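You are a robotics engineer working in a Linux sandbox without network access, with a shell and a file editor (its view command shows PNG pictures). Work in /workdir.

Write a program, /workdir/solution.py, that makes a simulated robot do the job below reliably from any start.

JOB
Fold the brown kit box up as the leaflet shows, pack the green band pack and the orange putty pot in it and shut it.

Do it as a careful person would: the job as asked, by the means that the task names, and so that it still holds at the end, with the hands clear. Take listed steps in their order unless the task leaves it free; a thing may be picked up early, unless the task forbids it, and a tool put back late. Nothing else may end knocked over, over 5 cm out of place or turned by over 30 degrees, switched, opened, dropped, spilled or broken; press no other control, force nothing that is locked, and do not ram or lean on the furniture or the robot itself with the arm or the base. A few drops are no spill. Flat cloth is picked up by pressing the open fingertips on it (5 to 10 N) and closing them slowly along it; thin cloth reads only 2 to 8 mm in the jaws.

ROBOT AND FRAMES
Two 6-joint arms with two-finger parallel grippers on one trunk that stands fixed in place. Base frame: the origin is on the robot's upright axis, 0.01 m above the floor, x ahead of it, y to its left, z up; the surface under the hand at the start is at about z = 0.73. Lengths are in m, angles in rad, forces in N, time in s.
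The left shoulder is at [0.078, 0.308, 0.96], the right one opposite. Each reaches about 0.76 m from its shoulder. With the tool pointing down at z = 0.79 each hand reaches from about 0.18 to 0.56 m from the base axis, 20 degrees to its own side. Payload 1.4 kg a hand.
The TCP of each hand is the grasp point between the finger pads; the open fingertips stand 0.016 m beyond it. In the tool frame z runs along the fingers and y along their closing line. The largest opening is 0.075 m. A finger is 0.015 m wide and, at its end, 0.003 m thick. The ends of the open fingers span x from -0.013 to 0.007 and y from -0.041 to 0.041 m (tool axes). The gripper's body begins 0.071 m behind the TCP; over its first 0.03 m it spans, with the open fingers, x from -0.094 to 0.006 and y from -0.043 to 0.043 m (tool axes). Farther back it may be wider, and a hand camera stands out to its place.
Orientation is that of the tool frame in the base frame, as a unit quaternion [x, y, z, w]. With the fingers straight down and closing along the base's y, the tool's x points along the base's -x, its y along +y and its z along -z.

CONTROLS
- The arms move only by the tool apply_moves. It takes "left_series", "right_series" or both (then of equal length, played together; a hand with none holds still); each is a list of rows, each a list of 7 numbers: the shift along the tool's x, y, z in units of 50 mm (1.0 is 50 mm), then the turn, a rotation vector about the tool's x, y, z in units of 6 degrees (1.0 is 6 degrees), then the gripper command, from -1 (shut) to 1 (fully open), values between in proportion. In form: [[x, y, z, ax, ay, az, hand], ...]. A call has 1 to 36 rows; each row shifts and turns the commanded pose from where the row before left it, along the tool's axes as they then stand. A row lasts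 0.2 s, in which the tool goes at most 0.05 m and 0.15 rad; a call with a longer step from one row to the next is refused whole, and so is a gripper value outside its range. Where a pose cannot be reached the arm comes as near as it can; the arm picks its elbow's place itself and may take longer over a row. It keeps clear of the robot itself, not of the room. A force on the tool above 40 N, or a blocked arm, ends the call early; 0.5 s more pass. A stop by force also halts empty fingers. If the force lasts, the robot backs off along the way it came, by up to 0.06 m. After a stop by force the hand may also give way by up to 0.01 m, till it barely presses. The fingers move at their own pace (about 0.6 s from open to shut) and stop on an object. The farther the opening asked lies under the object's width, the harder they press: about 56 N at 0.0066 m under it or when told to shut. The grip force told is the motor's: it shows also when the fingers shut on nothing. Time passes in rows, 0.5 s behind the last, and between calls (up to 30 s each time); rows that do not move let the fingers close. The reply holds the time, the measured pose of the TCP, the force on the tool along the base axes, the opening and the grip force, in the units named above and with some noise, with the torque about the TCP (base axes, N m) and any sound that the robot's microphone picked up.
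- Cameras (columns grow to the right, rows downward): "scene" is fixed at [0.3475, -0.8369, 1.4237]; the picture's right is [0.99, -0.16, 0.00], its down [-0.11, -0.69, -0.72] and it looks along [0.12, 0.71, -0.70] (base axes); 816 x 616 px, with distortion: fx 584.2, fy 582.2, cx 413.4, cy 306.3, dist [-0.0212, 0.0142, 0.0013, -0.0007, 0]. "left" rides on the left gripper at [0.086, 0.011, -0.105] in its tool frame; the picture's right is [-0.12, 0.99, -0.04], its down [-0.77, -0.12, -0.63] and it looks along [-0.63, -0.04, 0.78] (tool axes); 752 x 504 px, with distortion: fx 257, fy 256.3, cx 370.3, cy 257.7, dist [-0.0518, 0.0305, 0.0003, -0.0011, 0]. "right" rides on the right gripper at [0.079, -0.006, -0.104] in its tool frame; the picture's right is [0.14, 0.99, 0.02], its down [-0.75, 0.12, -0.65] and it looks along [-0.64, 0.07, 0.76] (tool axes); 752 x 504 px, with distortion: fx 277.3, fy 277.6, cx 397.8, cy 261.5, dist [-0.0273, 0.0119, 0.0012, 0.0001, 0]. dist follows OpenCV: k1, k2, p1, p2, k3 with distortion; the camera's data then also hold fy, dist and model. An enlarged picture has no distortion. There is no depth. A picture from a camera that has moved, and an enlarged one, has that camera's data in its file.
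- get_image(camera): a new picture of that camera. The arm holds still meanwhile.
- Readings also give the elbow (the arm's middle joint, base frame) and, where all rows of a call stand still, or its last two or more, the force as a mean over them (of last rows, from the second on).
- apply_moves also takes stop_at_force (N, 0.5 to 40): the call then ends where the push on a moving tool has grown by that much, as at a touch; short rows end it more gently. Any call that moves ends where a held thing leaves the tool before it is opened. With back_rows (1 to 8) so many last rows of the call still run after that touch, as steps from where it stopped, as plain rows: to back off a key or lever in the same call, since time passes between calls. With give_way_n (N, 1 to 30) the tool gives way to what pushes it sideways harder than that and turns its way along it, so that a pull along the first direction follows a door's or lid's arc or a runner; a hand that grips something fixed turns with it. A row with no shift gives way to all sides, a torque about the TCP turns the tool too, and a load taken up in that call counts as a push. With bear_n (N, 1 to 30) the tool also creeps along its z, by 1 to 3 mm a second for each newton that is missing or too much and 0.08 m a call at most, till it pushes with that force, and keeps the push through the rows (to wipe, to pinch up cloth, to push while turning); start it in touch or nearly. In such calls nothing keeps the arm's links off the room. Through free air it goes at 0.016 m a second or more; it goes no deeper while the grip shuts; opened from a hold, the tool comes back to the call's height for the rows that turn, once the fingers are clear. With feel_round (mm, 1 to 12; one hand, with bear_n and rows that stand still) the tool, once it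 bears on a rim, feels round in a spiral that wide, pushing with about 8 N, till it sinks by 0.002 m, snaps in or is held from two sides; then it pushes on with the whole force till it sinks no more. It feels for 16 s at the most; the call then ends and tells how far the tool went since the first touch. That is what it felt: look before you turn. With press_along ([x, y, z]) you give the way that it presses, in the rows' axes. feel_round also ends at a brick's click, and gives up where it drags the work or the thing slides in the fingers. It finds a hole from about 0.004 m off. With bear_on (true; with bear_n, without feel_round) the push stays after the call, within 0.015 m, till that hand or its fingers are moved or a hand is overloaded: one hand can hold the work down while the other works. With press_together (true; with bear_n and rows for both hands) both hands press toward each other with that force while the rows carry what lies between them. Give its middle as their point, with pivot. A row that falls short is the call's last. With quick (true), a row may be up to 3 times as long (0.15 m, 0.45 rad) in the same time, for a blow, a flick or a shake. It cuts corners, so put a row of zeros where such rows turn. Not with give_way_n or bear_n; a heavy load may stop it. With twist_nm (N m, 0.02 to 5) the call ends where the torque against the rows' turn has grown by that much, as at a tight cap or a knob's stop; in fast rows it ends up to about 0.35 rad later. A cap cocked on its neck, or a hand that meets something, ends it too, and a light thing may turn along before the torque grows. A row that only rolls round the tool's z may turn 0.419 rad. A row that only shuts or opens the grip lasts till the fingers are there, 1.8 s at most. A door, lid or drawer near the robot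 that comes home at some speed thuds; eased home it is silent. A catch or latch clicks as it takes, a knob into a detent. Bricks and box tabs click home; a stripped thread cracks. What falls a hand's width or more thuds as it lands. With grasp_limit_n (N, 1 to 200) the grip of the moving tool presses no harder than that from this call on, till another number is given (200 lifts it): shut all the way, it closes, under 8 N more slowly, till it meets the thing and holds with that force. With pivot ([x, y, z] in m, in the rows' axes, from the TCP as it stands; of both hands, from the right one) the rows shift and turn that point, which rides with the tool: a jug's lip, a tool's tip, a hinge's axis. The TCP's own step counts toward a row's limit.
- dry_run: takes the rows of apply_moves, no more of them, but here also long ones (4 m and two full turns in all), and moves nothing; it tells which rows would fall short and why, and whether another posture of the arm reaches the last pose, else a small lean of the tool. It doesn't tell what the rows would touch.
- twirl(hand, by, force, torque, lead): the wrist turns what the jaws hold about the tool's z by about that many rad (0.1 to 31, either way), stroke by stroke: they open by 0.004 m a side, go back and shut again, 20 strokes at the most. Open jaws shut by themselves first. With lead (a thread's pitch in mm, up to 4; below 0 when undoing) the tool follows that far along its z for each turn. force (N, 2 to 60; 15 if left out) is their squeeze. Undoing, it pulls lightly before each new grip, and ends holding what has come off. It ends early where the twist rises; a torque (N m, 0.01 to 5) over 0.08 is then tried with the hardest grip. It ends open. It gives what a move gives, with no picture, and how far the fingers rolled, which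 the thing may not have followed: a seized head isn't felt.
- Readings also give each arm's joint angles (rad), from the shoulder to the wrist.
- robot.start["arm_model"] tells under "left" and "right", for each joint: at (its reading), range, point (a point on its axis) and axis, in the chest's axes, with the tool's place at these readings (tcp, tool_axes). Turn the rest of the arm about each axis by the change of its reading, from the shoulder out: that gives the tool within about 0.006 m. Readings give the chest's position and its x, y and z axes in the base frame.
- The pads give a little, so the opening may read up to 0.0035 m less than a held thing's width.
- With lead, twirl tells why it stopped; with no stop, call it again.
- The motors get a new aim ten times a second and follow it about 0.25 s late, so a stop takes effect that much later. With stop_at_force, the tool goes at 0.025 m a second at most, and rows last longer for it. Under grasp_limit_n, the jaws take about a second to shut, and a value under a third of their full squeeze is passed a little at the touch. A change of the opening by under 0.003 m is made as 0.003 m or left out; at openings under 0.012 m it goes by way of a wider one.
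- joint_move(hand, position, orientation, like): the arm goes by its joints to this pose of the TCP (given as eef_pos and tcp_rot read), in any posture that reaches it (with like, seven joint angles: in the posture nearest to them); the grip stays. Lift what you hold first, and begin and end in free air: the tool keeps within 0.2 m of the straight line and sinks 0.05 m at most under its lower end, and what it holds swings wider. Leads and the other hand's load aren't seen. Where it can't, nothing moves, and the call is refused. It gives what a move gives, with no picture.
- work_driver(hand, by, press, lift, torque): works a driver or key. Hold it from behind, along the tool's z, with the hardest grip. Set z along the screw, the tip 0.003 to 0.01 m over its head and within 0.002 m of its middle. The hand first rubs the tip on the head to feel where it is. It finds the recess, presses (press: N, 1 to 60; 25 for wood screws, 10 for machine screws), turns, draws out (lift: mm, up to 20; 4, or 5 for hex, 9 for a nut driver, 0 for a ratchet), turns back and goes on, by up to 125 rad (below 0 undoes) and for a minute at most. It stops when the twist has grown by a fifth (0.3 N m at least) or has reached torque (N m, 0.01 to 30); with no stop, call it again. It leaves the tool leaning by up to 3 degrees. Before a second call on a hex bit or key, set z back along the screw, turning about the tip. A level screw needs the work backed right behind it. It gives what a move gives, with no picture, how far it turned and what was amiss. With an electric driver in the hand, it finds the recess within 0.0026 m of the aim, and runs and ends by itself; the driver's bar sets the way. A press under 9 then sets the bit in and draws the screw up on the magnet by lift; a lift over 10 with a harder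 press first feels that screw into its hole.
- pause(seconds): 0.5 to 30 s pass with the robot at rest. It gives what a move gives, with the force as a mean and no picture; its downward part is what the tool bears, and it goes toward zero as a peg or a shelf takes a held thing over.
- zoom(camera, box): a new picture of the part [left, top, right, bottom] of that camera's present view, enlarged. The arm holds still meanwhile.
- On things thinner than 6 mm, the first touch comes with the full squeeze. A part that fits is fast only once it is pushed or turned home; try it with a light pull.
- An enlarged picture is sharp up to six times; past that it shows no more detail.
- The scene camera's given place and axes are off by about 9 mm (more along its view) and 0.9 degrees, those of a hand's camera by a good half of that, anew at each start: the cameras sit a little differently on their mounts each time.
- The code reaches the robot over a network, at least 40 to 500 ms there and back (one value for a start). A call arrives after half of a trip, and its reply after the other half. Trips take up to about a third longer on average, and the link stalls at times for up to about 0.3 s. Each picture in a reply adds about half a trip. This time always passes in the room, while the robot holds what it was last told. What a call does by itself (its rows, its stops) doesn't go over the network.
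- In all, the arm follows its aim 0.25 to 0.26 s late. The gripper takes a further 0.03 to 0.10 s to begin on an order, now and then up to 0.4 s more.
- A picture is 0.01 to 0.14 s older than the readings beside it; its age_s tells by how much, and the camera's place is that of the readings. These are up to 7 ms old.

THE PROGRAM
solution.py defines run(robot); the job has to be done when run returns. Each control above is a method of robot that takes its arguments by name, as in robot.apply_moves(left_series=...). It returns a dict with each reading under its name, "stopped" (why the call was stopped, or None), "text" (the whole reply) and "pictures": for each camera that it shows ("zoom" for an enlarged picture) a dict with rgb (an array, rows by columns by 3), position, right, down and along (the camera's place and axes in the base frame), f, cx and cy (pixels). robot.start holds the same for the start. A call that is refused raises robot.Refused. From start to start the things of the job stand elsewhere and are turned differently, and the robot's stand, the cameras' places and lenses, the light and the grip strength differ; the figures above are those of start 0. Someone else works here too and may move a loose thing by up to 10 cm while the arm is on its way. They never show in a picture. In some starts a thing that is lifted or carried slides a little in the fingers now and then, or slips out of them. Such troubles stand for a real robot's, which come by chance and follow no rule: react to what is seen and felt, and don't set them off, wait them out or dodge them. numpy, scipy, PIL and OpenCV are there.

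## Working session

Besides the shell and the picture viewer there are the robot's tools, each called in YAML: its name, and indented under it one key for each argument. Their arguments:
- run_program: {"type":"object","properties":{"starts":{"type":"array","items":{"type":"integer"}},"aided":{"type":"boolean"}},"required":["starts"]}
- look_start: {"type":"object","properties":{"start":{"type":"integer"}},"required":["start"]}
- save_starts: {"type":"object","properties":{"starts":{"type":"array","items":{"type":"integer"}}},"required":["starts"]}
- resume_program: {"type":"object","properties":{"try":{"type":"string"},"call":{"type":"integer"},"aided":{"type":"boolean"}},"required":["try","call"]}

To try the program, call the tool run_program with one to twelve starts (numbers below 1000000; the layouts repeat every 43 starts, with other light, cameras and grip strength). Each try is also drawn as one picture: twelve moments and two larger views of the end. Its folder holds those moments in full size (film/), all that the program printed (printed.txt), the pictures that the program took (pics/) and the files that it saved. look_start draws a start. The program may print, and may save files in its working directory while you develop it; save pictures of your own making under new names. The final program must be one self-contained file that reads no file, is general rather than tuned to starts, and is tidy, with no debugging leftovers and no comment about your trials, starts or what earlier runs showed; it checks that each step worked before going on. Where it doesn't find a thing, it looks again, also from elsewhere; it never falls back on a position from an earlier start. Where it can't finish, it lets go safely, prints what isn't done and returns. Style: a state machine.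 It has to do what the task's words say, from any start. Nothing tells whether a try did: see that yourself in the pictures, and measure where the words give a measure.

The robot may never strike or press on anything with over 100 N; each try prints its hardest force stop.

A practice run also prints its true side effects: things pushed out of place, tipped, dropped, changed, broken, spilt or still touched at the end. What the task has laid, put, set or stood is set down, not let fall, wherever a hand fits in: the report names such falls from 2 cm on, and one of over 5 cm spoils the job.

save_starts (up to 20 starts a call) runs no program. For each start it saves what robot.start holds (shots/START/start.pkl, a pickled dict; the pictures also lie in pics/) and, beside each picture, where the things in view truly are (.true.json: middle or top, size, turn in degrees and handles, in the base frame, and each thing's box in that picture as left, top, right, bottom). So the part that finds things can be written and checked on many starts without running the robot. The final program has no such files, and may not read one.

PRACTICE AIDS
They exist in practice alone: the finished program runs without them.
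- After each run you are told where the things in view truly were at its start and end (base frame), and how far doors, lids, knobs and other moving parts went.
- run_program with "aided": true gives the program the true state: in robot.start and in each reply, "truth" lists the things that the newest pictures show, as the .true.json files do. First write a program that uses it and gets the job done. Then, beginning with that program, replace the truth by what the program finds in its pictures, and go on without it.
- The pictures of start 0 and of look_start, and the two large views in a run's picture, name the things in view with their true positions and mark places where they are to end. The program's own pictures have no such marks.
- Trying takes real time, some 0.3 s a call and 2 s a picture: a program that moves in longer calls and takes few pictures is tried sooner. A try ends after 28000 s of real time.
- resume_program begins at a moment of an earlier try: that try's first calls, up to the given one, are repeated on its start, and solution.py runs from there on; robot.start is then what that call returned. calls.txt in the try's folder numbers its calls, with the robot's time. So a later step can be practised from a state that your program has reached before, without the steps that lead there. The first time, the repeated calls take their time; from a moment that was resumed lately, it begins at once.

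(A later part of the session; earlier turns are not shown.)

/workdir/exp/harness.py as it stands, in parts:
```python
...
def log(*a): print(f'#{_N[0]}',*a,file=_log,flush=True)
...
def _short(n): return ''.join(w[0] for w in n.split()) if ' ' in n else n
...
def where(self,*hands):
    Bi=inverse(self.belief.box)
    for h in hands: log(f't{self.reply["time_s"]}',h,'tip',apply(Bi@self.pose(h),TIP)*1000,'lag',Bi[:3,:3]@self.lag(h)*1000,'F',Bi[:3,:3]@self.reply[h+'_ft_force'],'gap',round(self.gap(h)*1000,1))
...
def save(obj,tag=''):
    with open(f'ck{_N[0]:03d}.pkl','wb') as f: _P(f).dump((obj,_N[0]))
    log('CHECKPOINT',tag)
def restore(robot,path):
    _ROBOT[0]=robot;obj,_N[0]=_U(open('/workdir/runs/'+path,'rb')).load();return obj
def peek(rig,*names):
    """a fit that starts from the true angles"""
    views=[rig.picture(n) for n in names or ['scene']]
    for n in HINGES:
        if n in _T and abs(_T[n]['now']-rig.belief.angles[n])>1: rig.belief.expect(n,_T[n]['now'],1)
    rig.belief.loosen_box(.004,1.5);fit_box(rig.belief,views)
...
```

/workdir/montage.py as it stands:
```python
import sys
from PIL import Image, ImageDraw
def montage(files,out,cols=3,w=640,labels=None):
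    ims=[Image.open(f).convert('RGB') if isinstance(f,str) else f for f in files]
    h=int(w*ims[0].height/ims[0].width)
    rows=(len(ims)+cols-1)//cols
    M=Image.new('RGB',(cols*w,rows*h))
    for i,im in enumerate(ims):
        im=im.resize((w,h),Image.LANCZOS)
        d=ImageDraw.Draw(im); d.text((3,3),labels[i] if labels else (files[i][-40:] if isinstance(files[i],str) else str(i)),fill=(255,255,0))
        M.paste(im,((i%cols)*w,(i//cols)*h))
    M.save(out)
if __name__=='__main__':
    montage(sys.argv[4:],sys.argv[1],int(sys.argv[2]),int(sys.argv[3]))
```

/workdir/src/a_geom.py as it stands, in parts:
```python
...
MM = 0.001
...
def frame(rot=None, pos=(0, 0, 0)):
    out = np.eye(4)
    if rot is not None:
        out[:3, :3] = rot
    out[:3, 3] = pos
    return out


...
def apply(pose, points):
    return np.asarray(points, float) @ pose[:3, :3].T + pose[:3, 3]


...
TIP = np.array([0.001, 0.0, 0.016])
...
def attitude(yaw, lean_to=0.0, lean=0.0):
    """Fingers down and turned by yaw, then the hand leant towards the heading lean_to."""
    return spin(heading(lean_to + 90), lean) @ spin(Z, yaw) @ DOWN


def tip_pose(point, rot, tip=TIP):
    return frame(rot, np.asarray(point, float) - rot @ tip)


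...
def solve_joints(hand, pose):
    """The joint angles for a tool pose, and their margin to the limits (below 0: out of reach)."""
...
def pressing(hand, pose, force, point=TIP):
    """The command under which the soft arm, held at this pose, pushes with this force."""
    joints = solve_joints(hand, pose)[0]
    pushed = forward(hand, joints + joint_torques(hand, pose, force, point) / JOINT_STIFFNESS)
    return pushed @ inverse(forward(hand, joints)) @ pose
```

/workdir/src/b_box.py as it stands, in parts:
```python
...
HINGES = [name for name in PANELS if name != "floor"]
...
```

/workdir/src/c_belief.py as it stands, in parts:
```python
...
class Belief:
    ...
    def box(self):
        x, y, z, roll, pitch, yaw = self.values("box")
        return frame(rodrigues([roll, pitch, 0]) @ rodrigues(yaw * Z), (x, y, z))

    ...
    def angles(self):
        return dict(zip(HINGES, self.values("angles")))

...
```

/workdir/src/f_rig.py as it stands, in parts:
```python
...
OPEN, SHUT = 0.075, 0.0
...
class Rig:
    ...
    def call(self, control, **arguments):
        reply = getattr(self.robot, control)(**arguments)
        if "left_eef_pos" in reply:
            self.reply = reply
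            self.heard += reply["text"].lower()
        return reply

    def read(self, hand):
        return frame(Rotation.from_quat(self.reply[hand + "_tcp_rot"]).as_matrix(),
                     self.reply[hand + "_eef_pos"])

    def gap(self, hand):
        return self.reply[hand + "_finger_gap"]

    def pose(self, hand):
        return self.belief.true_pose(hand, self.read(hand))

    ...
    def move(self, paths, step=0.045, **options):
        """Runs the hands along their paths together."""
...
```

```bash
cd /workdir && cat $(./last)/log.txt
```

```text
#49 t85.4 left tip [26.2 56.5 -1.1] lag [ 24.3 -45.7  26.8] F [-1.   1.6 20.7] gap 0.0
#52 fit r62/62 s251/252 box [ 453. -101.  733.] 19.0 d [ 4. -2. -5.] 0  
#53 t90.7 right tip [-153.4  -40.2    6.8] lag [-2.3 -0.2  2.1] F [-3.4 -1.5  1.8] gap 0.0
#54 t92.0 right tip [-152.1  -40.2    4.9] lag [-1.  -0.2  2.1] F [-0.2  0.5  3.1] gap 0.0
#55 t93.3 right tip [-151.4  -39.6    2.9] lag [-0.3  0.4  1.5] F [-0.4 -0.9  1.5] gap 0.0
#56 t94.6 right tip [-151.2  -39.9    2. ] lag [-0.   0.1  2.1] F [-0.6 -0.3  2.6] gap 0.0
#57 t95.8 right tip [-151.4  -40.4    1.3] lag [-0.3 -0.4  3. ] F [-0.7  1.2  8.5] gap 0.0
#58 t99.3 right tip [-140.3  -40.7    3.5] lag [-30.2  -2.6  -1.2] F [-8.5 -1.  -0.1] gap 0.0
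#60 fit r46/48 s245/250 box [ 456. -100.  733.] 19.4 d [ 6. -0. -5.] -1  
#60 CHECKPOINT 
#61 t102.7 right tip [-140.8  -40.9    4.4] lag [-26.2  -2.4  -1.2] F [-6.   1.5  0.3] gap 0.0
#62 fit s250/251 box [ 456. -101.  733.] 20.7 d [ 4. -1. -5.] 0  
#63 t105.3 right tip [-118.7  -38.9    8.9] lag [-4.1  0.1 -0.5] F [ 0.3  0.5 -1.9] gap 0.0
#64 fit s263/264 box [ 456. -102.  733.] 20.9 d [ 4. -2. -5.] 0  
#65 t108.4 right tip [-114.5  -39.5   17.4] lag [-0.3 -0.3 -0.9] F [ 0.7 -0.4 -3.2] gap 0.0
#66 fit s290/294 box [ 455. -102.  733.] 21.0 d [ 3. -2. -5.] 0  
#67 t111.8 right tip [-112.3  -40.4   29.5] lag [-0.1 -1.1 -0.9] F [ 0.2 -0.5 -2.7] gap 0.0
#68 fit s289/294 box [ 455. -102.  733.] 21.0 d [ 3. -2. -5.] 0  far=2/0
#69 t115.0 right tip [-109.7  -41.1   39.6] lag [-0.6 -1.7 -0.9] F [-0.8  0.2 -3.6] gap 0.0
#70 fit s293/298 box [ 455. -102.  733.] 21.0 d [ 3. -2. -5.] 0  far=2/0
#71 t118.0 right tip [-102.7  -40.8   49.2] lag [ 2.3 -1.2  1.3] F [-3.4  0.8  1.2] gap 0.0
#72 fit s296/302 box [ 455. -102.  733.] 21.1 d [ 3. -2. -5.] 0  
#74 fit s258/259 box [ 455. -102.  733.] 20.9 d [ 3. -2. -5.] 0  
#78 fit s258/259 l156/159 r97/97 box [ 453. -100.  732.] 21.0 d [ 1. -0. -6.] 0  
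#78 CHECKPOINT 
```

```bash
cd /workdir && ls runs/009_start15/pics | head -60; python3 montage.py tmp/m.png 2 750 $(ls runs/009_start15/pics/*right*.png | head -2) $(ls runs/009_start15/pics/*zoom*.png | head -3)
```

```text
062_right.json
062_right.png
066_right.json
066_right.png
067_zoom.json
067_zoom.png
076_right.json
076_right.png
077_zoom.json
077_zoom.png
079_zoom.json
079_zoom.png
082_zoom.json
082_zoom.png
084_zoom.json
084_zoom.png
087_zoom.json
087_zoom.png
089_zoom.json
089_zoom.png
092_zoom.json
092_zoom.png
094_zoom.json
094_zoom.png
097_zoom.json
097_zoom.png
098_left.json
098_left.png
099_right.json
099_right.png
```

View /workdir/tmp/m.png

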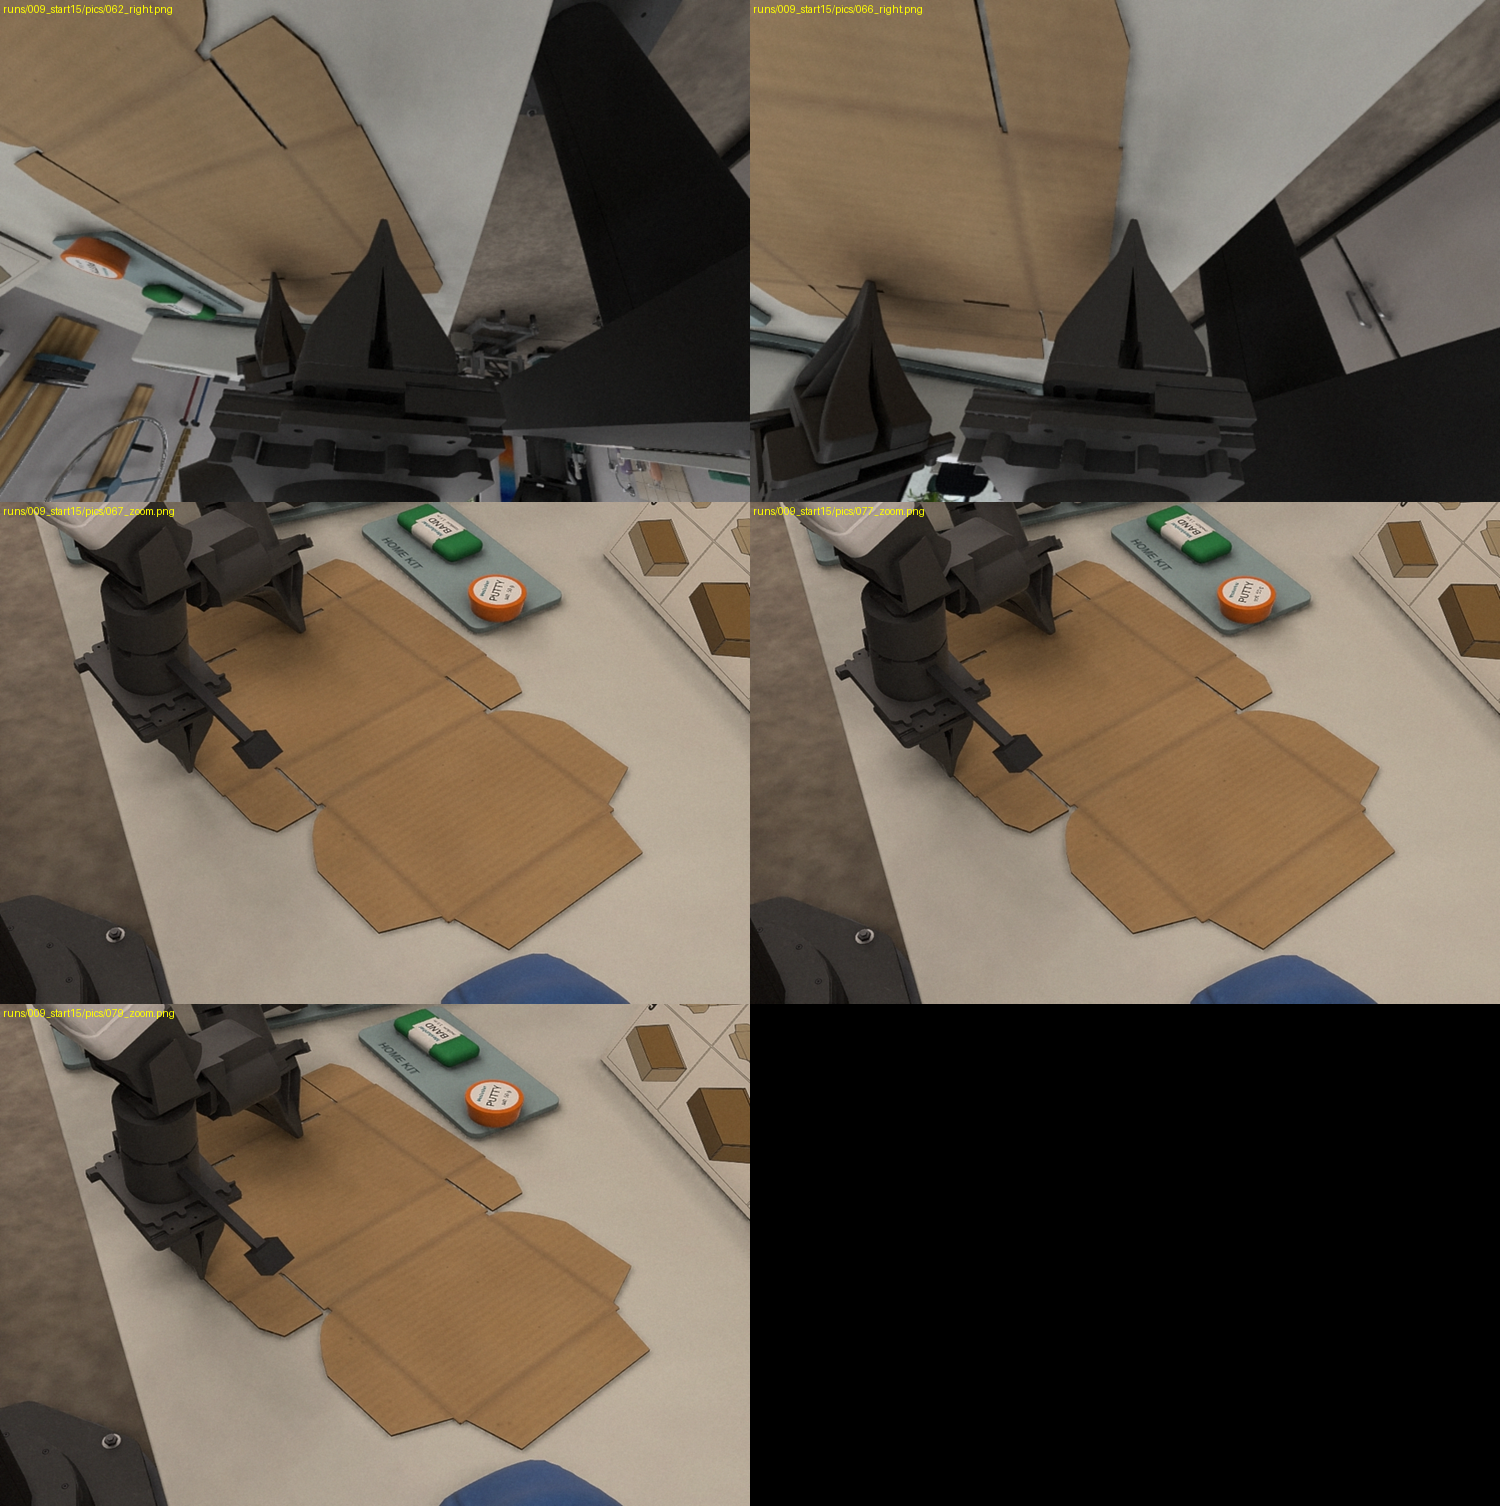

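```bash
cd /workdir && cat > exp/e6.py <<'EOF'
def main(robot):
    g=restore(robot,'006_start15/ck048.pkl');b=g.belief
    P=lambda x,y,z,R,tip=TIP:b.box@tip_pose(np.array([x,y,z])*MM,R,tip)
    F=lambda *f:b.box[:3,:3]@f
    L=g.pose('left')
    g.move({'left':[L,frame(None,(0,0,.05))@L,frame(None,(0,.1,.1))@L]},.02)
    RR=attitude(90,180,3.5)
    g.move({'right':[P(-112.5,0,30,RR),.072,P(-112.5,0,12,RR),.072,.072]},.02);peek(g,'right','scene')
    for z in [5,3,1.5,0,-1.5,-3]:
        g.move({'right':[P(-112.5,0,z,RR)]},.004);g.where('right')
        if g.reply['right_ft_force'][2]>7: break
    Q=g.pose('right')
    g.move({'right':[pressing('right',Q,-16*Z),.072]},.004);g.where('right')
    peek(g,'right','scene');save(g)
    g.move({'right':[.03,.03,.03,.03]},grasp_limit_n=7);g.where('right')
    peek(g,'right','scene')
    tip=TIP+[0,-g.gap('right')/2-.002,0];p=apply(g.pose('right'),tip)
    for a in [0,5,10,20,30]:
        g.move({'right':[pressing('right',tip_pose(p,b.box[:3,:3]@attitude(90,0,a),tip),-14*Z,tip)]},.004);g.where('right')
        peek(g,'right','scene')
        tip=TIP+[0,-g.gap('right')/2-.002,0]
    save(g)
EOF
./mk exp/e6.py
```

```text
(no output)
```

resume_program:
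  try: "006_start15"
  call: 48
  aided: true

```text
start 15: the program ran to its end; ended at 131 s after 30 calls; force stops 0; side effects: kit box is still touched; picture: runs/010_start15/film.png
truly, at the start (base frame, m): brown kit box middle [0.433, -0.085, 0.738], turned -160.0 degrees; green band pack middle [0.64, 0.066, 0.755], turned 105.0 degrees; brown kit box inside top [0.434, -0.086, 0.739], turned -160.0 degrees; orange putty pot middle [0.646, -0.069, 0.758], turned 53.0 degrees; brown kit box right side middle [0.322, -0.124, 0.738], turned to 0.0 degrees (shut 90.0, open 0.0); brown kit box inner wall middle [0.377, 0.073, 0.738], turned to -0.0 degrees (shut 90.0, open 0.0); brown kit box right back ear middle [0.358, -0.226, 0.738], turned to 0.0 degrees (shut 90.0, open 0.0); suction unit middle [0.404, 0.22, 0.795], turned -178.0 degrees; brown kit box wall top middle [0.387, 0.045, 0.738], turned to -0.0 degrees (shut 90.0, open 0.0); brown kit box front wall middle [0.397, 0.017, 0.738], turned to -0.0 degrees (shut 90.0, open 0.0); brown kit box right front ear middle [0.286, -0.023, 0.738], turned to -0.0 degrees (shut 90.0, open 0.0); brown kit box back wall middle [0.469, -0.187, 0.738], turned to -0.0 degrees (shut 90.0, open 0.0); brown kit box right lid wing middle [0.404, -0.323, 0.738], turned to 0.0 degrees (shut 90.0, open 0.0); brown kit box left front ear middle [0.508, 0.056, 0.738], turned to -0.0 degrees (shut 90.0, open 0.0); brown kit box lid middle [0.504, -0.284, 0.738], turned to 0.0 degrees (shut 90.0, open 0.0); green plug middle [0.302, 0.305, 0.753], turned 92.0 degrees
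truly, at the end (base frame, m): brown kit box middle [0.447, -0.098, 0.738], turned -161.0 degrees; green band pack middle [0.64, 0.066, 0.755], turned 105.0 degrees; brown kit box inside top [0.448, -0.1, 0.739], turned -161.0 degrees; orange putty pot middle [0.646, -0.069, 0.758], turned 53.0 degrees; brown kit box right side middle [0.336, -0.137, 0.738], turned to 0.1 degrees (shut 90.0, open 0.0); brown kit box right back ear middle [0.371, -0.239, 0.738], turned to 0.0 degrees (shut 90.0, open 0.0); brown kit box right front ear middle [0.3, -0.036, 0.738], turned to 0.0 degrees (shut 90.0, open 0.0); brown kit box inner wall middle [0.392, 0.06, 0.738], turned to -0.0 degrees (shut 90.0, open 0.0); brown kit box wall top middle [0.402, 0.032, 0.738], turned to -0.0 degrees (shut 90.0, open 0.0); brown kit box left front ear middle [0.523, 0.042, 0.738], turned to 0.0 degrees (shut 90.0, open 0.0); brown kit box front wall middle [0.411, 0.004, 0.738], turned to 0.0 degrees (shut 90.0, open 0.0); brown kit box back wall middle [0.483, -0.201, 0.738], turned to 0.0 degrees (shut 90.0, open 0.0); suction unit middle [0.404, 0.22, 0.795], turned -178.0 degrees; brown kit box left side middle [0.559, -0.059, 0.738], turned to 0.0 degrees (shut 90.0, open 0.0); brown kit box right lid wing middle [0.416, -0.336, 0.738], turned to 0.0 degrees (shut 90.0, open 0.0); kit goods board middle [0.643, 0.022, 0.741], turned -78.0 degrees
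truly, parts that move: brown kit box right side turns from 90 (shut) to 0 (open) degrees: 0 at the start, 0 to 8.3 on the way, 0.1 at the end; brown kit box inner wall turns from 90 (shut) to 0 (open) degrees: -0 at the start, -0 to -0 on the way, -0 at the end; brown kit box right back ear turns from 90 (shut) to 0 (open) degrees: 0 at the start, 0 to 0 on the way, 0 at the end; brown kit box wall top turns from 90 (shut) to 0 (open) degrees: -0 at the start, -0 to -0 on the way, -0 at the end; brown kit box front wall turns from 90 (shut) to 0 (open) degrees: -0 at the start, -0 to -0 on the way, 0 at the end; brown kit box right front ear turns from 90 (shut) to 0 (open) degrees: -0 at the start, -0 to -0 on the way, 0 at the end; brown kit box back wall turns from 90 (shut) to 0 (open) degrees: -0 at the start, -0 to -0 on the way, 0 at the end; brown kit box right lid wing turns from 90 (shut) to 0 (open) degrees: 0 at the start, 0 to 0 on the way, 0 at the end
```

```bash
cd /workdir && cat $(./last)/log.txt; python3 montage.py tmp/m.png 3 500 $(ls $(./last)/pics/*right*.png | tail -6)
```

```text
#52 fit r90/97 s293/294 box [ 452. -101.  733.] 19.1 d [ 3. -1. -5.] 0  
#53 t92.4 right tip [-115.     0.     6.6] lag [-2.5  0.   1.9] F [-3.9 -0.8  1.9] gap 72.4
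#54 t93.7 right tip [-114.     0.7    4.6] lag [-1.5  0.7  1.8] F [-0.7 -0.6  2.1] gap 72.4
#55 t95.0 right tip [-113.4    0.7    3.4] lag [-0.9  0.7  2.1] F [-1.   0.2  2.2] gap 72.4
#56 t96.3 right tip [-113.9    0.4    2.1] lag [-1.3  0.5  2.3] F [-0.6  0.5  3.4] gap 72.4
#57 t97.5 right tip [-114.     0.     1.8] lag [-1.4  0.1  3.6] F [-2.1  0.5  8.5] gap 72.4
#58 t99.7 right tip [-115.2    0.8    0.7] lag [10.6 -9.   7.7] F [ 2.8  0.8 17. ] gap 72.0
#60 fit r83/91 s293/294 box [ 451. -101.  733.] 19.2 d [ 2. -1. -5.] 0  
#60 CHECKPOINT 
#61 t108.4 right tip [-115.3    1.5   -0.1] lag [10.4 -8.6  7.7] F [ 0.9  0.4 14.1] gap 60.1
#63 fit r77/84 s287/288 box [ 448. -102.  733.] 19.4 d [ 2. -2. -5.] 0  
#64 t111.7 right tip [-114.2    1.2    0.5] lag [15.8 -8.3  7.5] F [-1.9 -0.6 16.3] gap 60.1
#66 fit r76/83 s286/287 box [ 447. -102.  733.] 19.5 d [ 1. -2. -5.] 0  near=2/3
#67 t115.3 right tip [-111.5    1.1    2.8] lag [ 8.9 -9.9  7.4] F [-1.9  1.  15.9] gap 59.8
#69 fit r73/76 s266/277 box [ 447. -102.  733.] 19.5 d [ 1. -2. -5.] 0  near=8/8
#70 t119.6 right tip [-108.6    2.4    3.9] lag [ 3.5 -9.6  7.3] F [-0.8 -1.3 12.4] gap 46.1
#72 fit r65/70 s301/305 box [ 446. -102.  733.] 19.7 d [ 3. -2. -5.] 0  
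#73 t124.0 right tip [-100.1    3.2    4.8] lag [-15.4 -10.5  12. ] F [-4.6 -1.4  9.8] gap 30.6
#75 fit r56/63 s307/313 box [ 446. -102.  733.] 19.7 d [ 3. -2. -5.] 0  
#76 t128.8 right tip [-95.    4.2   6.6] lag [-34.  -10.2  25. ] F [-8.7 -0.9 12.2] gap 30.2
#78 fit r52/62 s301/308 box [ 449. -101.  733.] 19.4 d [ 2. -3. -5.] 0  far=2/0
#78 CHECKPOINT 
```

View /workdir/tmp/m.png

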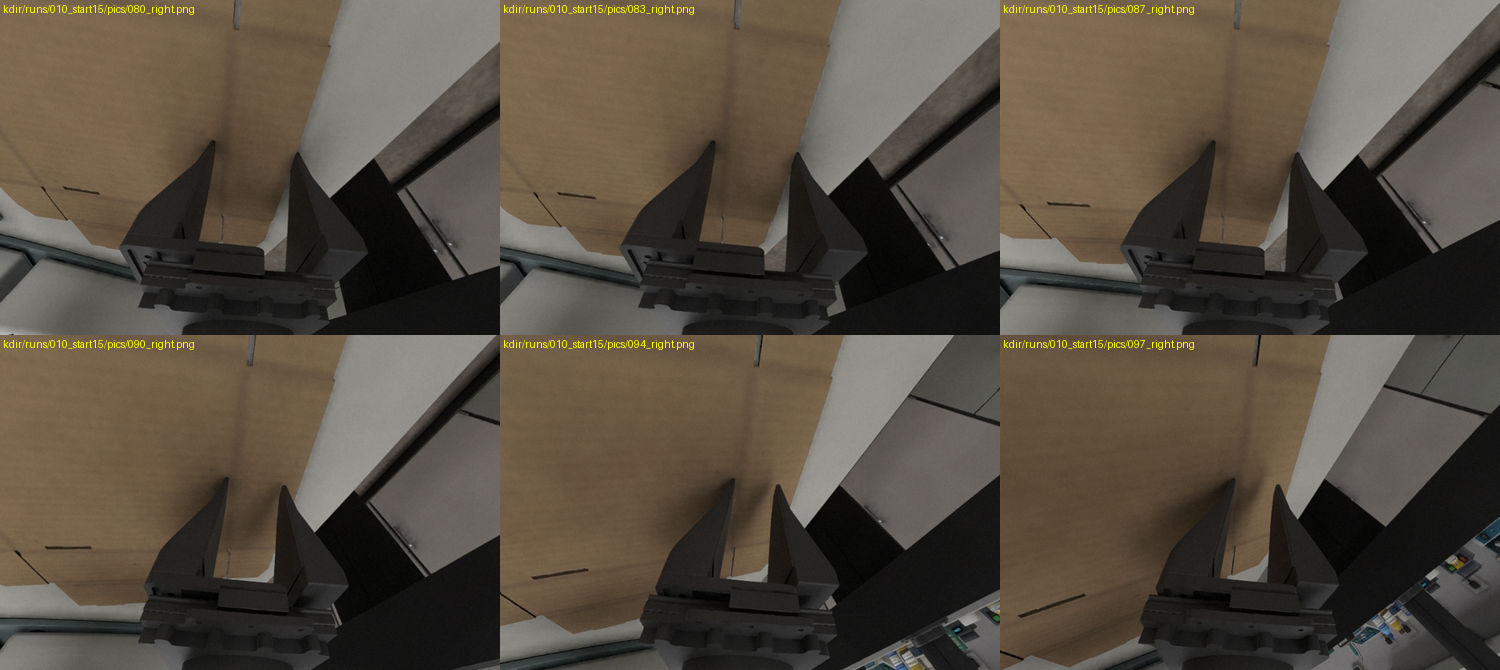

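```bash
cd /workdir && cat > exp/e6.py <<'EOF'
def ang(g,cam='right'):
    g.call('get_image',camera=cam);s={n:_T[n]['now'] for n in HINGES if n in _T};_T.clear();return s
def main(robot):
    g=restore(robot,'006_start15/ck048.pkl');b=g.belief
    P=lambda x,y,z,R,tip=TIP:b.box@tip_pose(np.array([x,y,z])*MM,R,tip)
    F=lambda *f:b.box[:3,:3]@f
    L=g.pose('left')
    g.move({'left':[L,frame(None,(0,0,.05))@L,frame(None,(0,.1,.1))@L]},.02)
    for grip,push,step in [(7,20,.015),(12,25,.01),(18,30,.01)]:
        RR=attitude(90,180,2.5)
        g.move({'right':[P(-110,0,30,RR),.075,P(-110,0,12,RR),.075,.075]},.02,grasp_limit_n=grip);peek(g,'right','scene')
        for z in [3,0,-1.5,-3]:
            g.move({'right':[P(-109,0,z,RR)]},.004);g.where('right')
            if g.reply['right_ft_force'][2]>7: break
        Q=g.pose('right')
        g.move({'right':[pressing('right',Q,-push*Z),.075,.003,.003]},.004);g.where('right')
        tip=TIP+[0,-g.gap('right')/2-.002,0];p=apply(g.pose('right'),tip)
        g.move({'right':[pressing('right',tip_pose(p,b.box[:3,:3]@attitude(90,0,a),tip),-push*.8*Z,tip) for a in (0,5,10,15,20,25)]},step);g.where('right')
        peek(g,'right','scene')
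        if b.angles['near']>20: break
    save(g)
EOF
./mk exp/e6.py
```

```text
(no output)
```

resume_program:
  try: "006_start15"
  call: 48
  aided: true

```text
start 15: the program ran to its end; ended at 107 s after 11 calls; force stops 0; side effects: kit box is still touched; kit box right side is still touched; picture: runs/011_start15/film.png
truly, at the start (base frame, m): brown kit box middle [0.433, -0.085, 0.738], turned -160.0 degrees; green band pack middle [0.64, 0.066, 0.755], turned 105.0 degrees; brown kit box inside top [0.434, -0.086, 0.739], turned -160.0 degrees; orange putty pot middle [0.646, -0.069, 0.758], turned 53.0 degrees; brown kit box right side middle [0.322, -0.124, 0.738], turned to 0.0 degrees (shut 90.0, open 0.0); brown kit box inner wall middle [0.377, 0.073, 0.738], turned to -0.0 degrees (shut 90.0, open 0.0); brown kit box right back ear middle [0.358, -0.226, 0.738], turned to 0.0 degrees (shut 90.0, open 0.0); suction unit middle [0.404, 0.22, 0.795], turned -178.0 degrees; brown kit box wall top middle [0.387, 0.045, 0.738], turned to -0.0 degrees (shut 90.0, open 0.0); brown kit box front wall middle [0.397, 0.017, 0.738], turned to -0.0 degrees (shut 90.0, open 0.0); brown kit box right front ear middle [0.286, -0.023, 0.738], turned to -0.0 degrees (shut 90.0, open 0.0); brown kit box back wall middle [0.469, -0.187, 0.738], turned to -0.0 degrees (shut 90.0, open 0.0); brown kit box right lid wing middle [0.404, -0.323, 0.738], turned to 0.0 degrees (shut 90.0, open 0.0); brown kit box left front ear middle [0.508, 0.056, 0.738], turned to -0.0 degrees (shut 90.0, open 0.0); brown kit box lid middle [0.504, -0.284, 0.738], turned to 0.0 degrees (shut 90.0, open 0.0); green plug middle [0.302, 0.305, 0.753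], turned 92.0 degrees
truly, at the end (base frame, m): brown kit box middle [0.448, -0.1, 0.738], turned -161.0 degrees; green band pack middle [0.64, 0.066, 0.755], turned 105.0 degrees; brown kit box inside top [0.448, -0.101, 0.739], turned -161.0 degrees; orange putty pot middle [0.646, -0.069, 0.758], turned 53.0 degrees; brown kit box right side middle [0.341, -0.137, 0.753], turned to 33.2 degrees (shut 90.0, open 0.0); brown kit box right back ear middle [0.376, -0.239, 0.752], turned to 0.0 degrees (shut 90.0, open 0.0); brown kit box right front ear middle [0.305, -0.036, 0.752], turned to 0.0 degrees (shut 90.0, open 0.0); brown kit box inner wall middle [0.392, 0.059, 0.738], turned to -0.0 degrees (shut 90.0, open 0.0); brown kit box wall top middle [0.402, 0.031, 0.738], turned to -0.0 degrees (shut 90.0, open 0.0); brown kit box left front ear middle [0.524, 0.041, 0.738], turned to 0.0 degrees (shut 90.0, open 0.0); brown kit box front wall middle [0.412, 0.003, 0.738], turned to 0.0 degrees (shut 90.0, open 0.0); brown kit box back wall middle [0.484, -0.202, 0.738], turned to 0.0 degrees (shut 90.0, open 0.0); suction unit middle [0.404, 0.22, 0.795], turned -178.0 degrees; brown kit box left side middle [0.559, -0.06, 0.738], turned to 0.0 degrees (shut 90.0, open 0.0); brown kit box right lid wing middle [0.418, -0.338, 0.738], turned to 0.0 degrees (shut 90.0, open 0.0); kit goods board middle [0.643, 0.022, 0.741], turned -78.0 degrees
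truly, parts that move: brown kit box right side turns from 90 (shut) to 0 (open) degrees: 0 at the start, 0 to 33.3 on the way, 33.2 at the end; brown kit box inner wall turns from 90 (shut) to 0 (open) degrees: -0 at the start, -0 to -0 on the way, -0 at the end; brown kit box right back ear turns from 90 (shut) to 0 (open) degrees: 0 at the start, 0 to 0 on the way, 0 at the end; brown kit box wall top turns from 90 (shut) to 0 (open) degrees: -0 at the start, -0 to -0 on the way, -0 at the end; brown kit box front wall turns from 90 (shut) to 0 (open) degrees: -0 at the start, -0 to -0 on the way, 0 at the end; brown kit box right front ear turns from 90 (shut) to 0 (open) degrees: -0 at the start, -0 to -0 on the way, 0 at the end; brown kit box back wall turns from 90 (shut) to 0 (open) degrees: -0 at the start, -0 to -0 on the way, 0 at the end; brown kit box right lid wing turns from 90 (shut) to 0 (open) degrees: 0 at the start, 0 to 0 on the way, 0 at the end
```

```bash
cd /workdir && cat $(./last)/log.txt; python3 montage.py tmp/m.png 3 500 $(ls $(./last)/pics/*.png | tail -3)
```

```text
#52 fit r88/95 s291/292 box [ 452. -101.  733.] 19.1 d [ 3. -1. -5.] 0  
#53 t92.6 right tip [-112.    -0.4    4.9] lag [-3.  -0.3  2.1] F [-3.2 -0.6  1. ] gap 74.9
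#54 t93.9 right tip [-111.5   -0.2    2.3] lag [-2.4 -0.2  2.5] F [-2.8 -0.5  4.6] gap 74.9
#55 t95.2 right tip [-111.5   -0.4    1.9] lag [-2.5 -0.4  3.6] F [-3.9  0.8  8.3] gap 74.9
#56 t102.7 right tip [-110.4    0.4    0.3] lag [ 13.6 -12.    9.4] F [ 0.6  1.  19.5] gap 66.6
#57 t104.9 right tip [-105.3    1.    15.1] lag [-21.2 -13.9  22. ] F [-3.7 -0.1 18.9] gap 62.6
#59 fit r58/65 s247/298 box [ 451. -101.  733.] 19.2 d [ 3. -1. -5.] 0  near=33/33
#59 CHECKPOINT 
```

View /workdir/tmp/m.png

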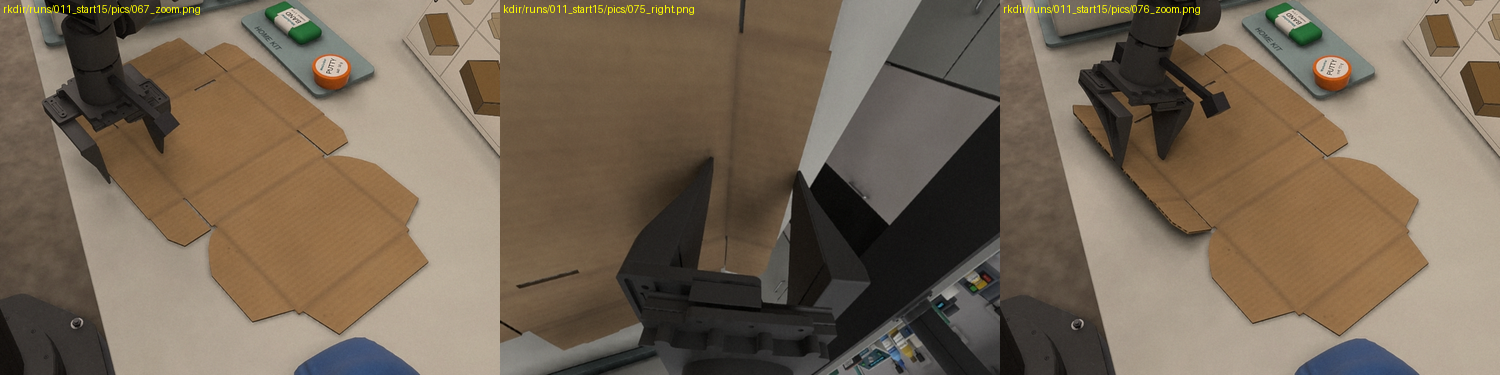

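```bash
cd /workdir && cat >> exp/harness.py <<'EOF'
def ang(g,*cams):
    for c in cams: g.call('get_image',camera=c)
    s=' '.join(f"{_short(n)}={_T[n]['now']:.1f}" for n in HINGES if n in _T and abs(_T[n]['now'])>.6);_T.clear();log(f't{g.reply["time_s"]}',s)
EOF
cat > exp/e7.py <<'EOF'
def main(robot):
    g=restore(robot,'011_start15/ck059.pkl');b=g.belief
    P=lambda x,y,z,R,tip=TIP:b.box@tip_pose(np.array([x,y,z])*MM,R,tip)
    ang(g,'right')
    g.move({'right':[g.pose('right'),.075,.075,P(-110,0,60,attitude(90,0,15))]},.02,grasp_limit_n=200)
    ang(g,'right');g.call('pause',seconds=10);peek(g,'right','scene')
    RL=attitude(-130,50,20)
    g.move({'left':[P(20,40,100,RL),P(20,40,8,RL)]});g.move({'left':[P(20,40,0,RL),pressing('left',P(20,40,1.5,RL),-15*Z)]},.005);g.where('left')
    RR=attitude(90,180,25)
    g.move({'right':[P(-165,-40,50,RR),SHUT,P(-160,-40,4,RR),SHUT]},.02);g.where('right');peek(g,'right','scene');save(g)
    for x,z in [(-125,12),(-112,22),(-100,30),(-90,38),(-80,38),(-70,36),(-60,30)]:
        g.move({'right':[P(x-25,-40,max(z-15,4),RR),P(x,-40,z,RR),SHUT,SHUT]},.01);g.where('right');ang(g,'right')
        g.move({'right':[P(-155,-40,max(z-15,4),RR)]},.02);ang(g,'right')
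    g.call('pause',seconds=20);ang(g,'right');peek(g,'right','scene','left');save(g)
EOF
./mk exp/e7.py
```

```text
(no output)
```

resume_program:
  try: "011_start15"
  call: 59
  aided: true

```text
start 15: the program ran to its end; ended at 125 s after 7 calls; force stops 0; side effects: none; picture: runs/012_start15/film.png
truly, at the start (base frame, m): brown kit box middle [0.433, -0.085, 0.738], turned -160.0 degrees; green band pack middle [0.64, 0.066, 0.755], turned 105.0 degrees; brown kit box inside top [0.434, -0.086, 0.739], turned -160.0 degrees; orange putty pot middle [0.646, -0.069, 0.758], turned 53.0 degrees; brown kit box right side middle [0.322, -0.124, 0.738], turned to 0.0 degrees (shut 90.0, open 0.0); brown kit box inner wall middle [0.377, 0.073, 0.738], turned to -0.0 degrees (shut 90.0, open 0.0); brown kit box right back ear middle [0.358, -0.226, 0.738], turned to 0.0 degrees (shut 90.0, open 0.0); suction unit middle [0.404, 0.22, 0.795], turned -178.0 degrees; brown kit box wall top middle [0.387, 0.045, 0.738], turned to -0.0 degrees (shut 90.0, open 0.0); brown kit box front wall middle [0.397, 0.017, 0.738], turned to -0.0 degrees (shut 90.0, open 0.0); brown kit box right front ear middle [0.286, -0.023, 0.738], turned to -0.0 degrees (shut 90.0, open 0.0); brown kit box back wall middle [0.469, -0.187, 0.738], turned to -0.0 degrees (shut 90.0, open 0.0); brown kit box right lid wing middle [0.404, -0.323, 0.738], turned to 0.0 degrees (shut 90.0, open 0.0); brown kit box left front ear middle [0.508, 0.056, 0.738], turned to -0.0 degrees (shut 90.0, open 0.0); brown kit box lid middle [0.504, -0.284, 0.738], turned to 0.0 degrees (shut 90.0, open 0.0); green plug middle [0.302, 0.305, 0.753], turned 92.0 degrees
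truly, at the end (base frame, m): brown kit box middle [0.457, -0.099, 0.738], turned -162.0 degrees; green band pack middle [0.64, 0.066, 0.755], turned 105.0 degrees; brown kit box inside top [0.457, -0.1, 0.739], turned -162.0 degrees; orange putty pot middle [0.646, -0.069, 0.758], turned 53.0 degrees; brown kit box right side middle [0.345, -0.136, 0.744], turned to 13.3 degrees (shut 90.0, open 0.0); brown kit box right back ear middle [0.379, -0.238, 0.744], turned to 0.0 degrees (shut 90.0, open 0.0); brown kit box wall top middle [0.413, 0.032, 0.738], turned to -0.0 degrees (shut 90.0, open 0.0); brown kit box right front ear middle [0.311, -0.034, 0.744], turned to 0.0 degrees (shut 90.0, open 0.0); brown kit box front wall middle [0.422, 0.004, 0.738], turned to 0.0 degrees (shut 90.0, open 0.0); brown kit box inner wall middle [0.404, 0.06, 0.738], turned to -0.0 degrees (shut 90.0, open 0.0); brown kit box left front ear middle [0.534, 0.041, 0.738], turned to 0.0 degrees (shut 90.0, open 0.0); brown kit box back wall middle [0.491, -0.201, 0.738], turned to -0.0 degrees (shut 90.0, open 0.0); suction unit middle [0.404, 0.22, 0.795], turned -178.0 degrees; brown kit box left side middle [0.569, -0.061, 0.738], turned to 0.0 degrees (shut 90.0, open 0.0); kit goods board middle [0.643, 0.022, 0.741], turned -78.0 degrees; brown kit box right lid wing middle [0.423, -0.336, 0.738], turned to 0.0 degrees (shut 90.0, open 0.0)
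truly, parts that move: brown kit box right side turns from 90 (shut) to 0 (open) degrees: 0 at the start, 0 to 33.3 on the way, 13.3 at the end; brown kit box inner wall turns from 90 (shut) to 0 (open) degrees: -0 at the start, -0 to -0 on the way, -0 at the end; brown kit box right back ear turns from 90 (shut) to 0 (open) degrees: 0 at the start, 0 to 0 on the way, 0 at the end; brown kit box wall top turns from 90 (shut) to 0 (open) degrees: -0 at the start, -0 to -0 on the way, -0 at the end; brown kit box front wall turns from 90 (shut) to 0 (open) degrees: -0 at the start, -0 to -0 on the way, 0 at the end; brown kit box right front ear turns from 90 (shut) to 0 (open) degrees: -0 at the start, -0 to -0 on the way, 0 at the end; brown kit box back wall turns from 90 (shut) to 0 (open) degrees: -0 at the start, -0 to -0 on the way, -0 at the end; brown kit box right lid wing turns from 90 (shut) to 0 (open) degrees: 0 at the start, 0 to 0 on the way, 0 at the end
```

```bash
cd /workdir && cat $(./last)/log.txt; python3 montage.py tmp/m.png 3 500 $(ls $(./last)/pics/*.png | tail -3)
```

```text
#60 t104.9 near=33.2
#62 t110.2 near=13.3
#65 fit r100/106 s248/304 box [ 456. -100.  733.] 18.5 d [-1. -1. -5.] 1  near=13/13
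#66 TEXT None ['left hand out of reach, approached as far as the arm can: row 1 (row 1: the arm would meet the other arm; short by 0.014 m and 0.052 rad)']
#66 Traceback (most recent call last):
  File "solution.py", line 823, in run
    try: main(robot)
         ~~~~^^^^^^^
  File "solution.py", line 835, in main
    g.move({'left':[P(20,40,100,RL),P(20,40,8,RL)]});g.move({'left':[P(20,40,0,RL),pressing('left',P(20,40,1.5,RL),-15*Z)]},.005);g.where('left')
    ~~~~~~^^^^^^^^^^^^^^^^^^^^^^^^^^^^^^^^^^^^^^^^^^
  File "solution.py", line 732, in move
    raise Trouble("a move was cut short")
<run_path>.Trouble: a move was cut short
```

View /workdir/tmp/m.png

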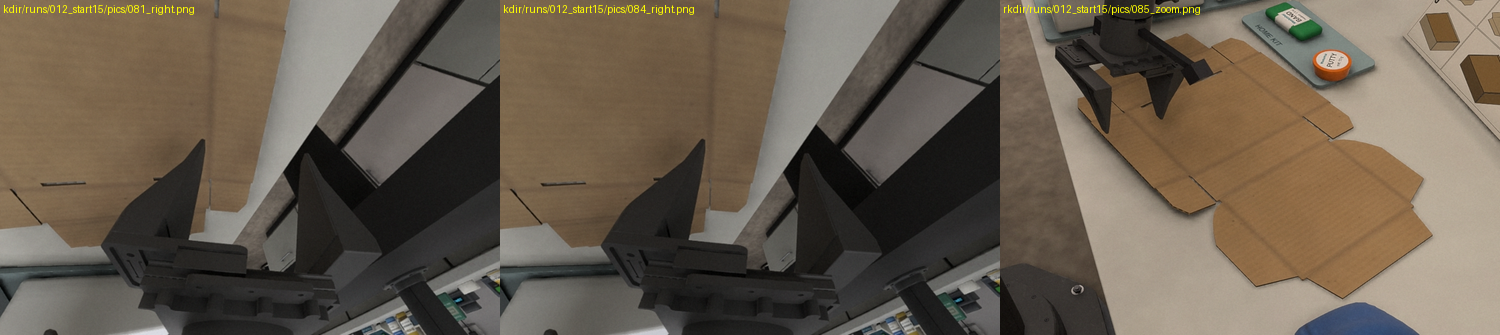

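```bash
cd /workdir && python3 - <<'EOF'
s=open('exp/e7.py').read()
a="""    RL=attitude(-130,50,20)
    g.move({'left':[P(20,40,100,RL),P(20,40,8,RL)]});g.move({'left':[P(20,40,0,RL),pressing('left',P(20,40,1.5,RL),-15*Z)]},.005);g.where('left')
"""
s=s.replace(a,'')
s=s.replace("    for x,z in",a+"    for x,z in").replace("g.call('pause',seconds=10);","")
open('exp/e7.py','w').write(s)
EOF
./mk exp/e7.py
```

```text
(no output)
```

resume_program:
  try: "011_start15"
  call: 59
  aided: true

```text
start 15: the program ran to its end; ended at 121 s after 9 calls; force stops 0; side effects: none; picture: runs/013_start15/film.png
truly, at the start (base frame, m): brown kit box middle [0.433, -0.085, 0.738], turned -160.0 degrees; green band pack middle [0.64, 0.066, 0.755], turned 105.0 degrees; brown kit box inside top [0.434, -0.086, 0.739], turned -160.0 degrees; orange putty pot middle [0.646, -0.069, 0.758], turned 53.0 degrees; brown kit box right side middle [0.322, -0.124, 0.738], turned to 0.0 degrees (shut 90.0, open 0.0); brown kit box inner wall middle [0.377, 0.073, 0.738], turned to -0.0 degrees (shut 90.0, open 0.0); brown kit box right back ear middle [0.358, -0.226, 0.738], turned to 0.0 degrees (shut 90.0, open 0.0); suction unit middle [0.404, 0.22, 0.795], turned -178.0 degrees; brown kit box wall top middle [0.387, 0.045, 0.738], turned to -0.0 degrees (shut 90.0, open 0.0); brown kit box front wall middle [0.397, 0.017, 0.738], turned to -0.0 degrees (shut 90.0, open 0.0); brown kit box right front ear middle [0.286, -0.023, 0.738], turned to -0.0 degrees (shut 90.0, open 0.0); brown kit box back wall middle [0.469, -0.187, 0.738], turned to -0.0 degrees (shut 90.0, open 0.0); brown kit box right lid wing middle [0.404, -0.323, 0.738],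 turned to 0.0 degrees (shut 90.0, open 0.0); brown kit box left front ear middle [0.508, 0.056, 0.738], turned to -0.0 degrees (shut 90.0, open 0.0); brown kit box lid middle [0.504, -0.284, 0.738], turned to 0.0 degrees (shut 90.0, open 0.0); green plug middle [0.302, 0.305, 0.753], turned 92.0 degrees
truly, at the end (base frame, m): brown kit box middle [0.457, -0.099, 0.738], turned -162.0 degrees; green band pack middle [0.64, 0.066, 0.755], turned 105.0 degrees; brown kit box inside top [0.457, -0.1, 0.739], turned -162.0 degrees; orange putty pot middle [0.646, -0.069, 0.758], turned 53.0 degrees; brown kit box right side middle [0.345, -0.136, 0.744], turned to 13.3 degrees (shut 90.0, open 0.0); brown kit box right back ear middle [0.379, -0.238, 0.744], turned to 0.0 degrees (shut 90.0, open 0.0); brown kit box front wall middle [0.422, 0.004, 0.738], turned to 0.0 degrees (shut 90.0, open 0.0); brown kit box wall top middle [0.413, 0.032, 0.738], turned to -0.0 degrees (shut 90.0, open 0.0); brown kit box left side middle [0.569, -0.061, 0.738], turned to 0.0 degrees (shut 90.0, open 0.0); brown kit box left front ear middle [0.534, 0.041, 0.738], turned to 0.0 degrees (shut 90.0, open 0.0); brown kit box inner wall middle [0.404, 0.06, 0.738], turned to -0.0 degrees (shut 90.0, open 0.0); brown kit box right front ear middle [0.311, -0.034, 0.744], turned to 0.0 degrees (shut 90.0, open 0.0); brown kit box right lid wing middle [0.423, -0.336, 0.738], turned to 0.0 degrees (shut 90.0, open 0.0); brown kit box back wall middle [0.491, -0.201, 0.738], turned to -0.0 degrees (shut 90.0, open 0.0); brown kit box left back ear middle [0.603, -0.163, 0.738], turned to 0.0 degrees (shut 90.0, open 0.0); kit goods board middle [0.643, 0.022, 0.741], turned -78.0 degrees
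truly, parts that move: brown kit box right side turns from 90 (shut) to 0 (open) degrees: 0 at the start, 0 to 33.3 on the way, 13.3 at the end; brown kit box inner wall turns from 90 (shut) to 0 (open) degrees: -0 at the start, -0 to -0 on the way, -0 at the end; brown kit box right back ear turns from 90 (shut) to 0 (open) degrees: 0 at the start, 0 to 0 on the way, 0 at the end; brown kit box wall top turns from 90 (shut) to 0 (open) degrees: -0 at the start, -0 to -0 on the way, -0 at the end; brown kit box front wall turns from 90 (shut) to 0 (open) degrees: -0 at the start, -0 to -0 on the way, 0 at the end; brown kit box right front ear turns from 90 (shut) to 0 (open) degrees: -0 at the start, -0 to -0 on the way, 0 at the end; brown kit box back wall turns from 90 (shut) to 0 (open) degrees: -0 at the start, -0 to -0 on the way, -0 at the end; brown kit box right lid wing turns from 90 (shut) to 0 (open) degrees: 0 at the start, 0 to 0 on the way, 0 at the end
```

```bash
cd /workdir && cat $(./last)/log.txt; python3 montage.py tmp/m.png 3 500 $(ls $(./last)/pics/*.png | tail -3)
```

```text
#60 t104.9 near=33.2
#62 t110.2 near=13.3
#64 fit r100/107 s248/304 box [ 456. -100.  733.] 18.5 d [-1. -1. -5.] 1  near=13/13
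#65 t116.7 right tip [-169.3  -44.3    3. ] lag [-9.5 -4.4 -0.5] F [-9.1  3.6 21. ] gap 0.0
#67 fit r99/115 s281/331 box [ 459. -101.  733.] 18.5 d [ 2. -2. -5.] 1  near=12/13
#67 CHECKPOINT 
#68 TEXT None ["left hand out of reach, approached as far as the arm can: row 3 (row 3: the arm can't take that pose from this posture; short by 0.004 m and 0.017 rad)"]
#68 Traceback (most recent call last):
  File "solution.py", line 823, in run
    try: main(robot)
         ~~~~^^^^^^^
  File "solution.py", line 837, in main
    g.move({'left':[P(20,40,100,RL),P(20,40,8,RL)]});g.move({'left':[P(20,40,0,RL),pressing('left',P(20,40,1.5,RL),-15*Z)]},.005);g.where('left')
    ~~~~~~^^^^^^^^^^^^^^^^^^^^^^^^^^^^^^^^^^^^^^^^^^
  File "solution.py", line 732, in move
    raise Trouble("a move was cut short")
<run_path>.Trouble: a move was cut short
```

View /workdir/tmp/m.png

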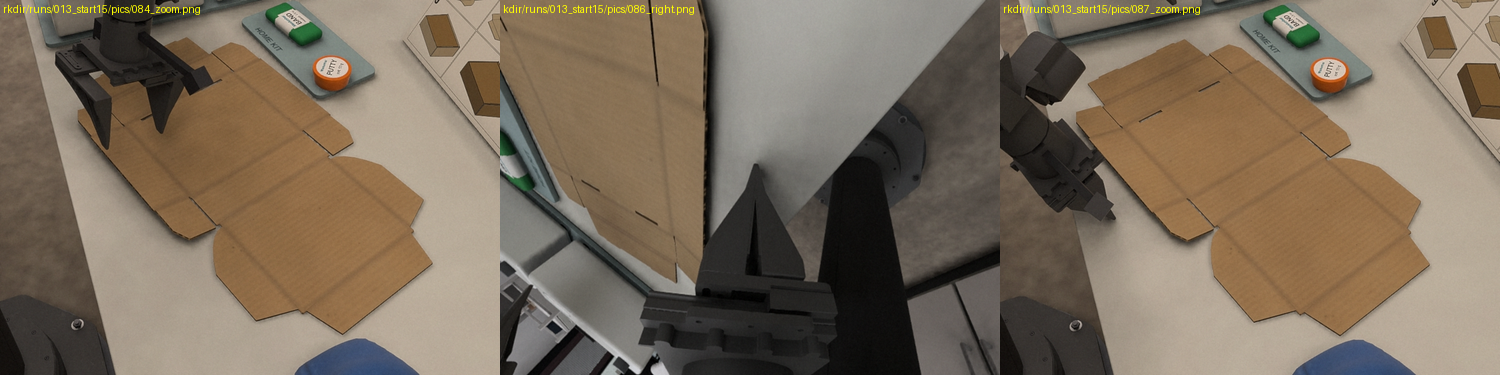

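```bash
cd /workdir && cat > exp/e7.py <<'EOF'
def main(robot):
    g=restore(robot,'013_start15/ck067.pkl');b=g.belief;b.mean[2]+=.003
    P=lambda x,y,z,R,tip=TIP:b.box@tip_pose(np.array([x,y,z])*MM,R,tip)
    RL=attitude(-130,90,25);RR=attitude(90,180,25)
    log([solve_joints('left',p) for p in (g.pose('left'),P(0,40,100,RL),P(0,40,0,RL))])
    g.move({'left':[P(0,40,100,RL),P(0,40,8,RL)],'right':[P(-160,-40,6,RR)]},.03);g.move({'left':[P(0,40,0,RL),pressing('left',P(0,40,0,RL),-15*Z)]},.005);g.where('left')
    for x,z in [(-125,12),(-112,22),(-100,30),(-90,38),(-80,38),(-70,36),(-60,30)]:
        g.move({'right':[P(x-25,-40,max(z-15,4),RR),P(x,-40,z,RR),SHUT,SHUT]},.01);g.where('right');ang(g,'right')
        g.move({'right':[P(-155,-40,max(z-15,4),RR)]},.02);ang(g,'right')
    g.call('pause',seconds=20);ang(g,'right');peek(g,'right','scene','left');save(g)
EOF
./mk exp/e7.py
```

```text
(no output)
```

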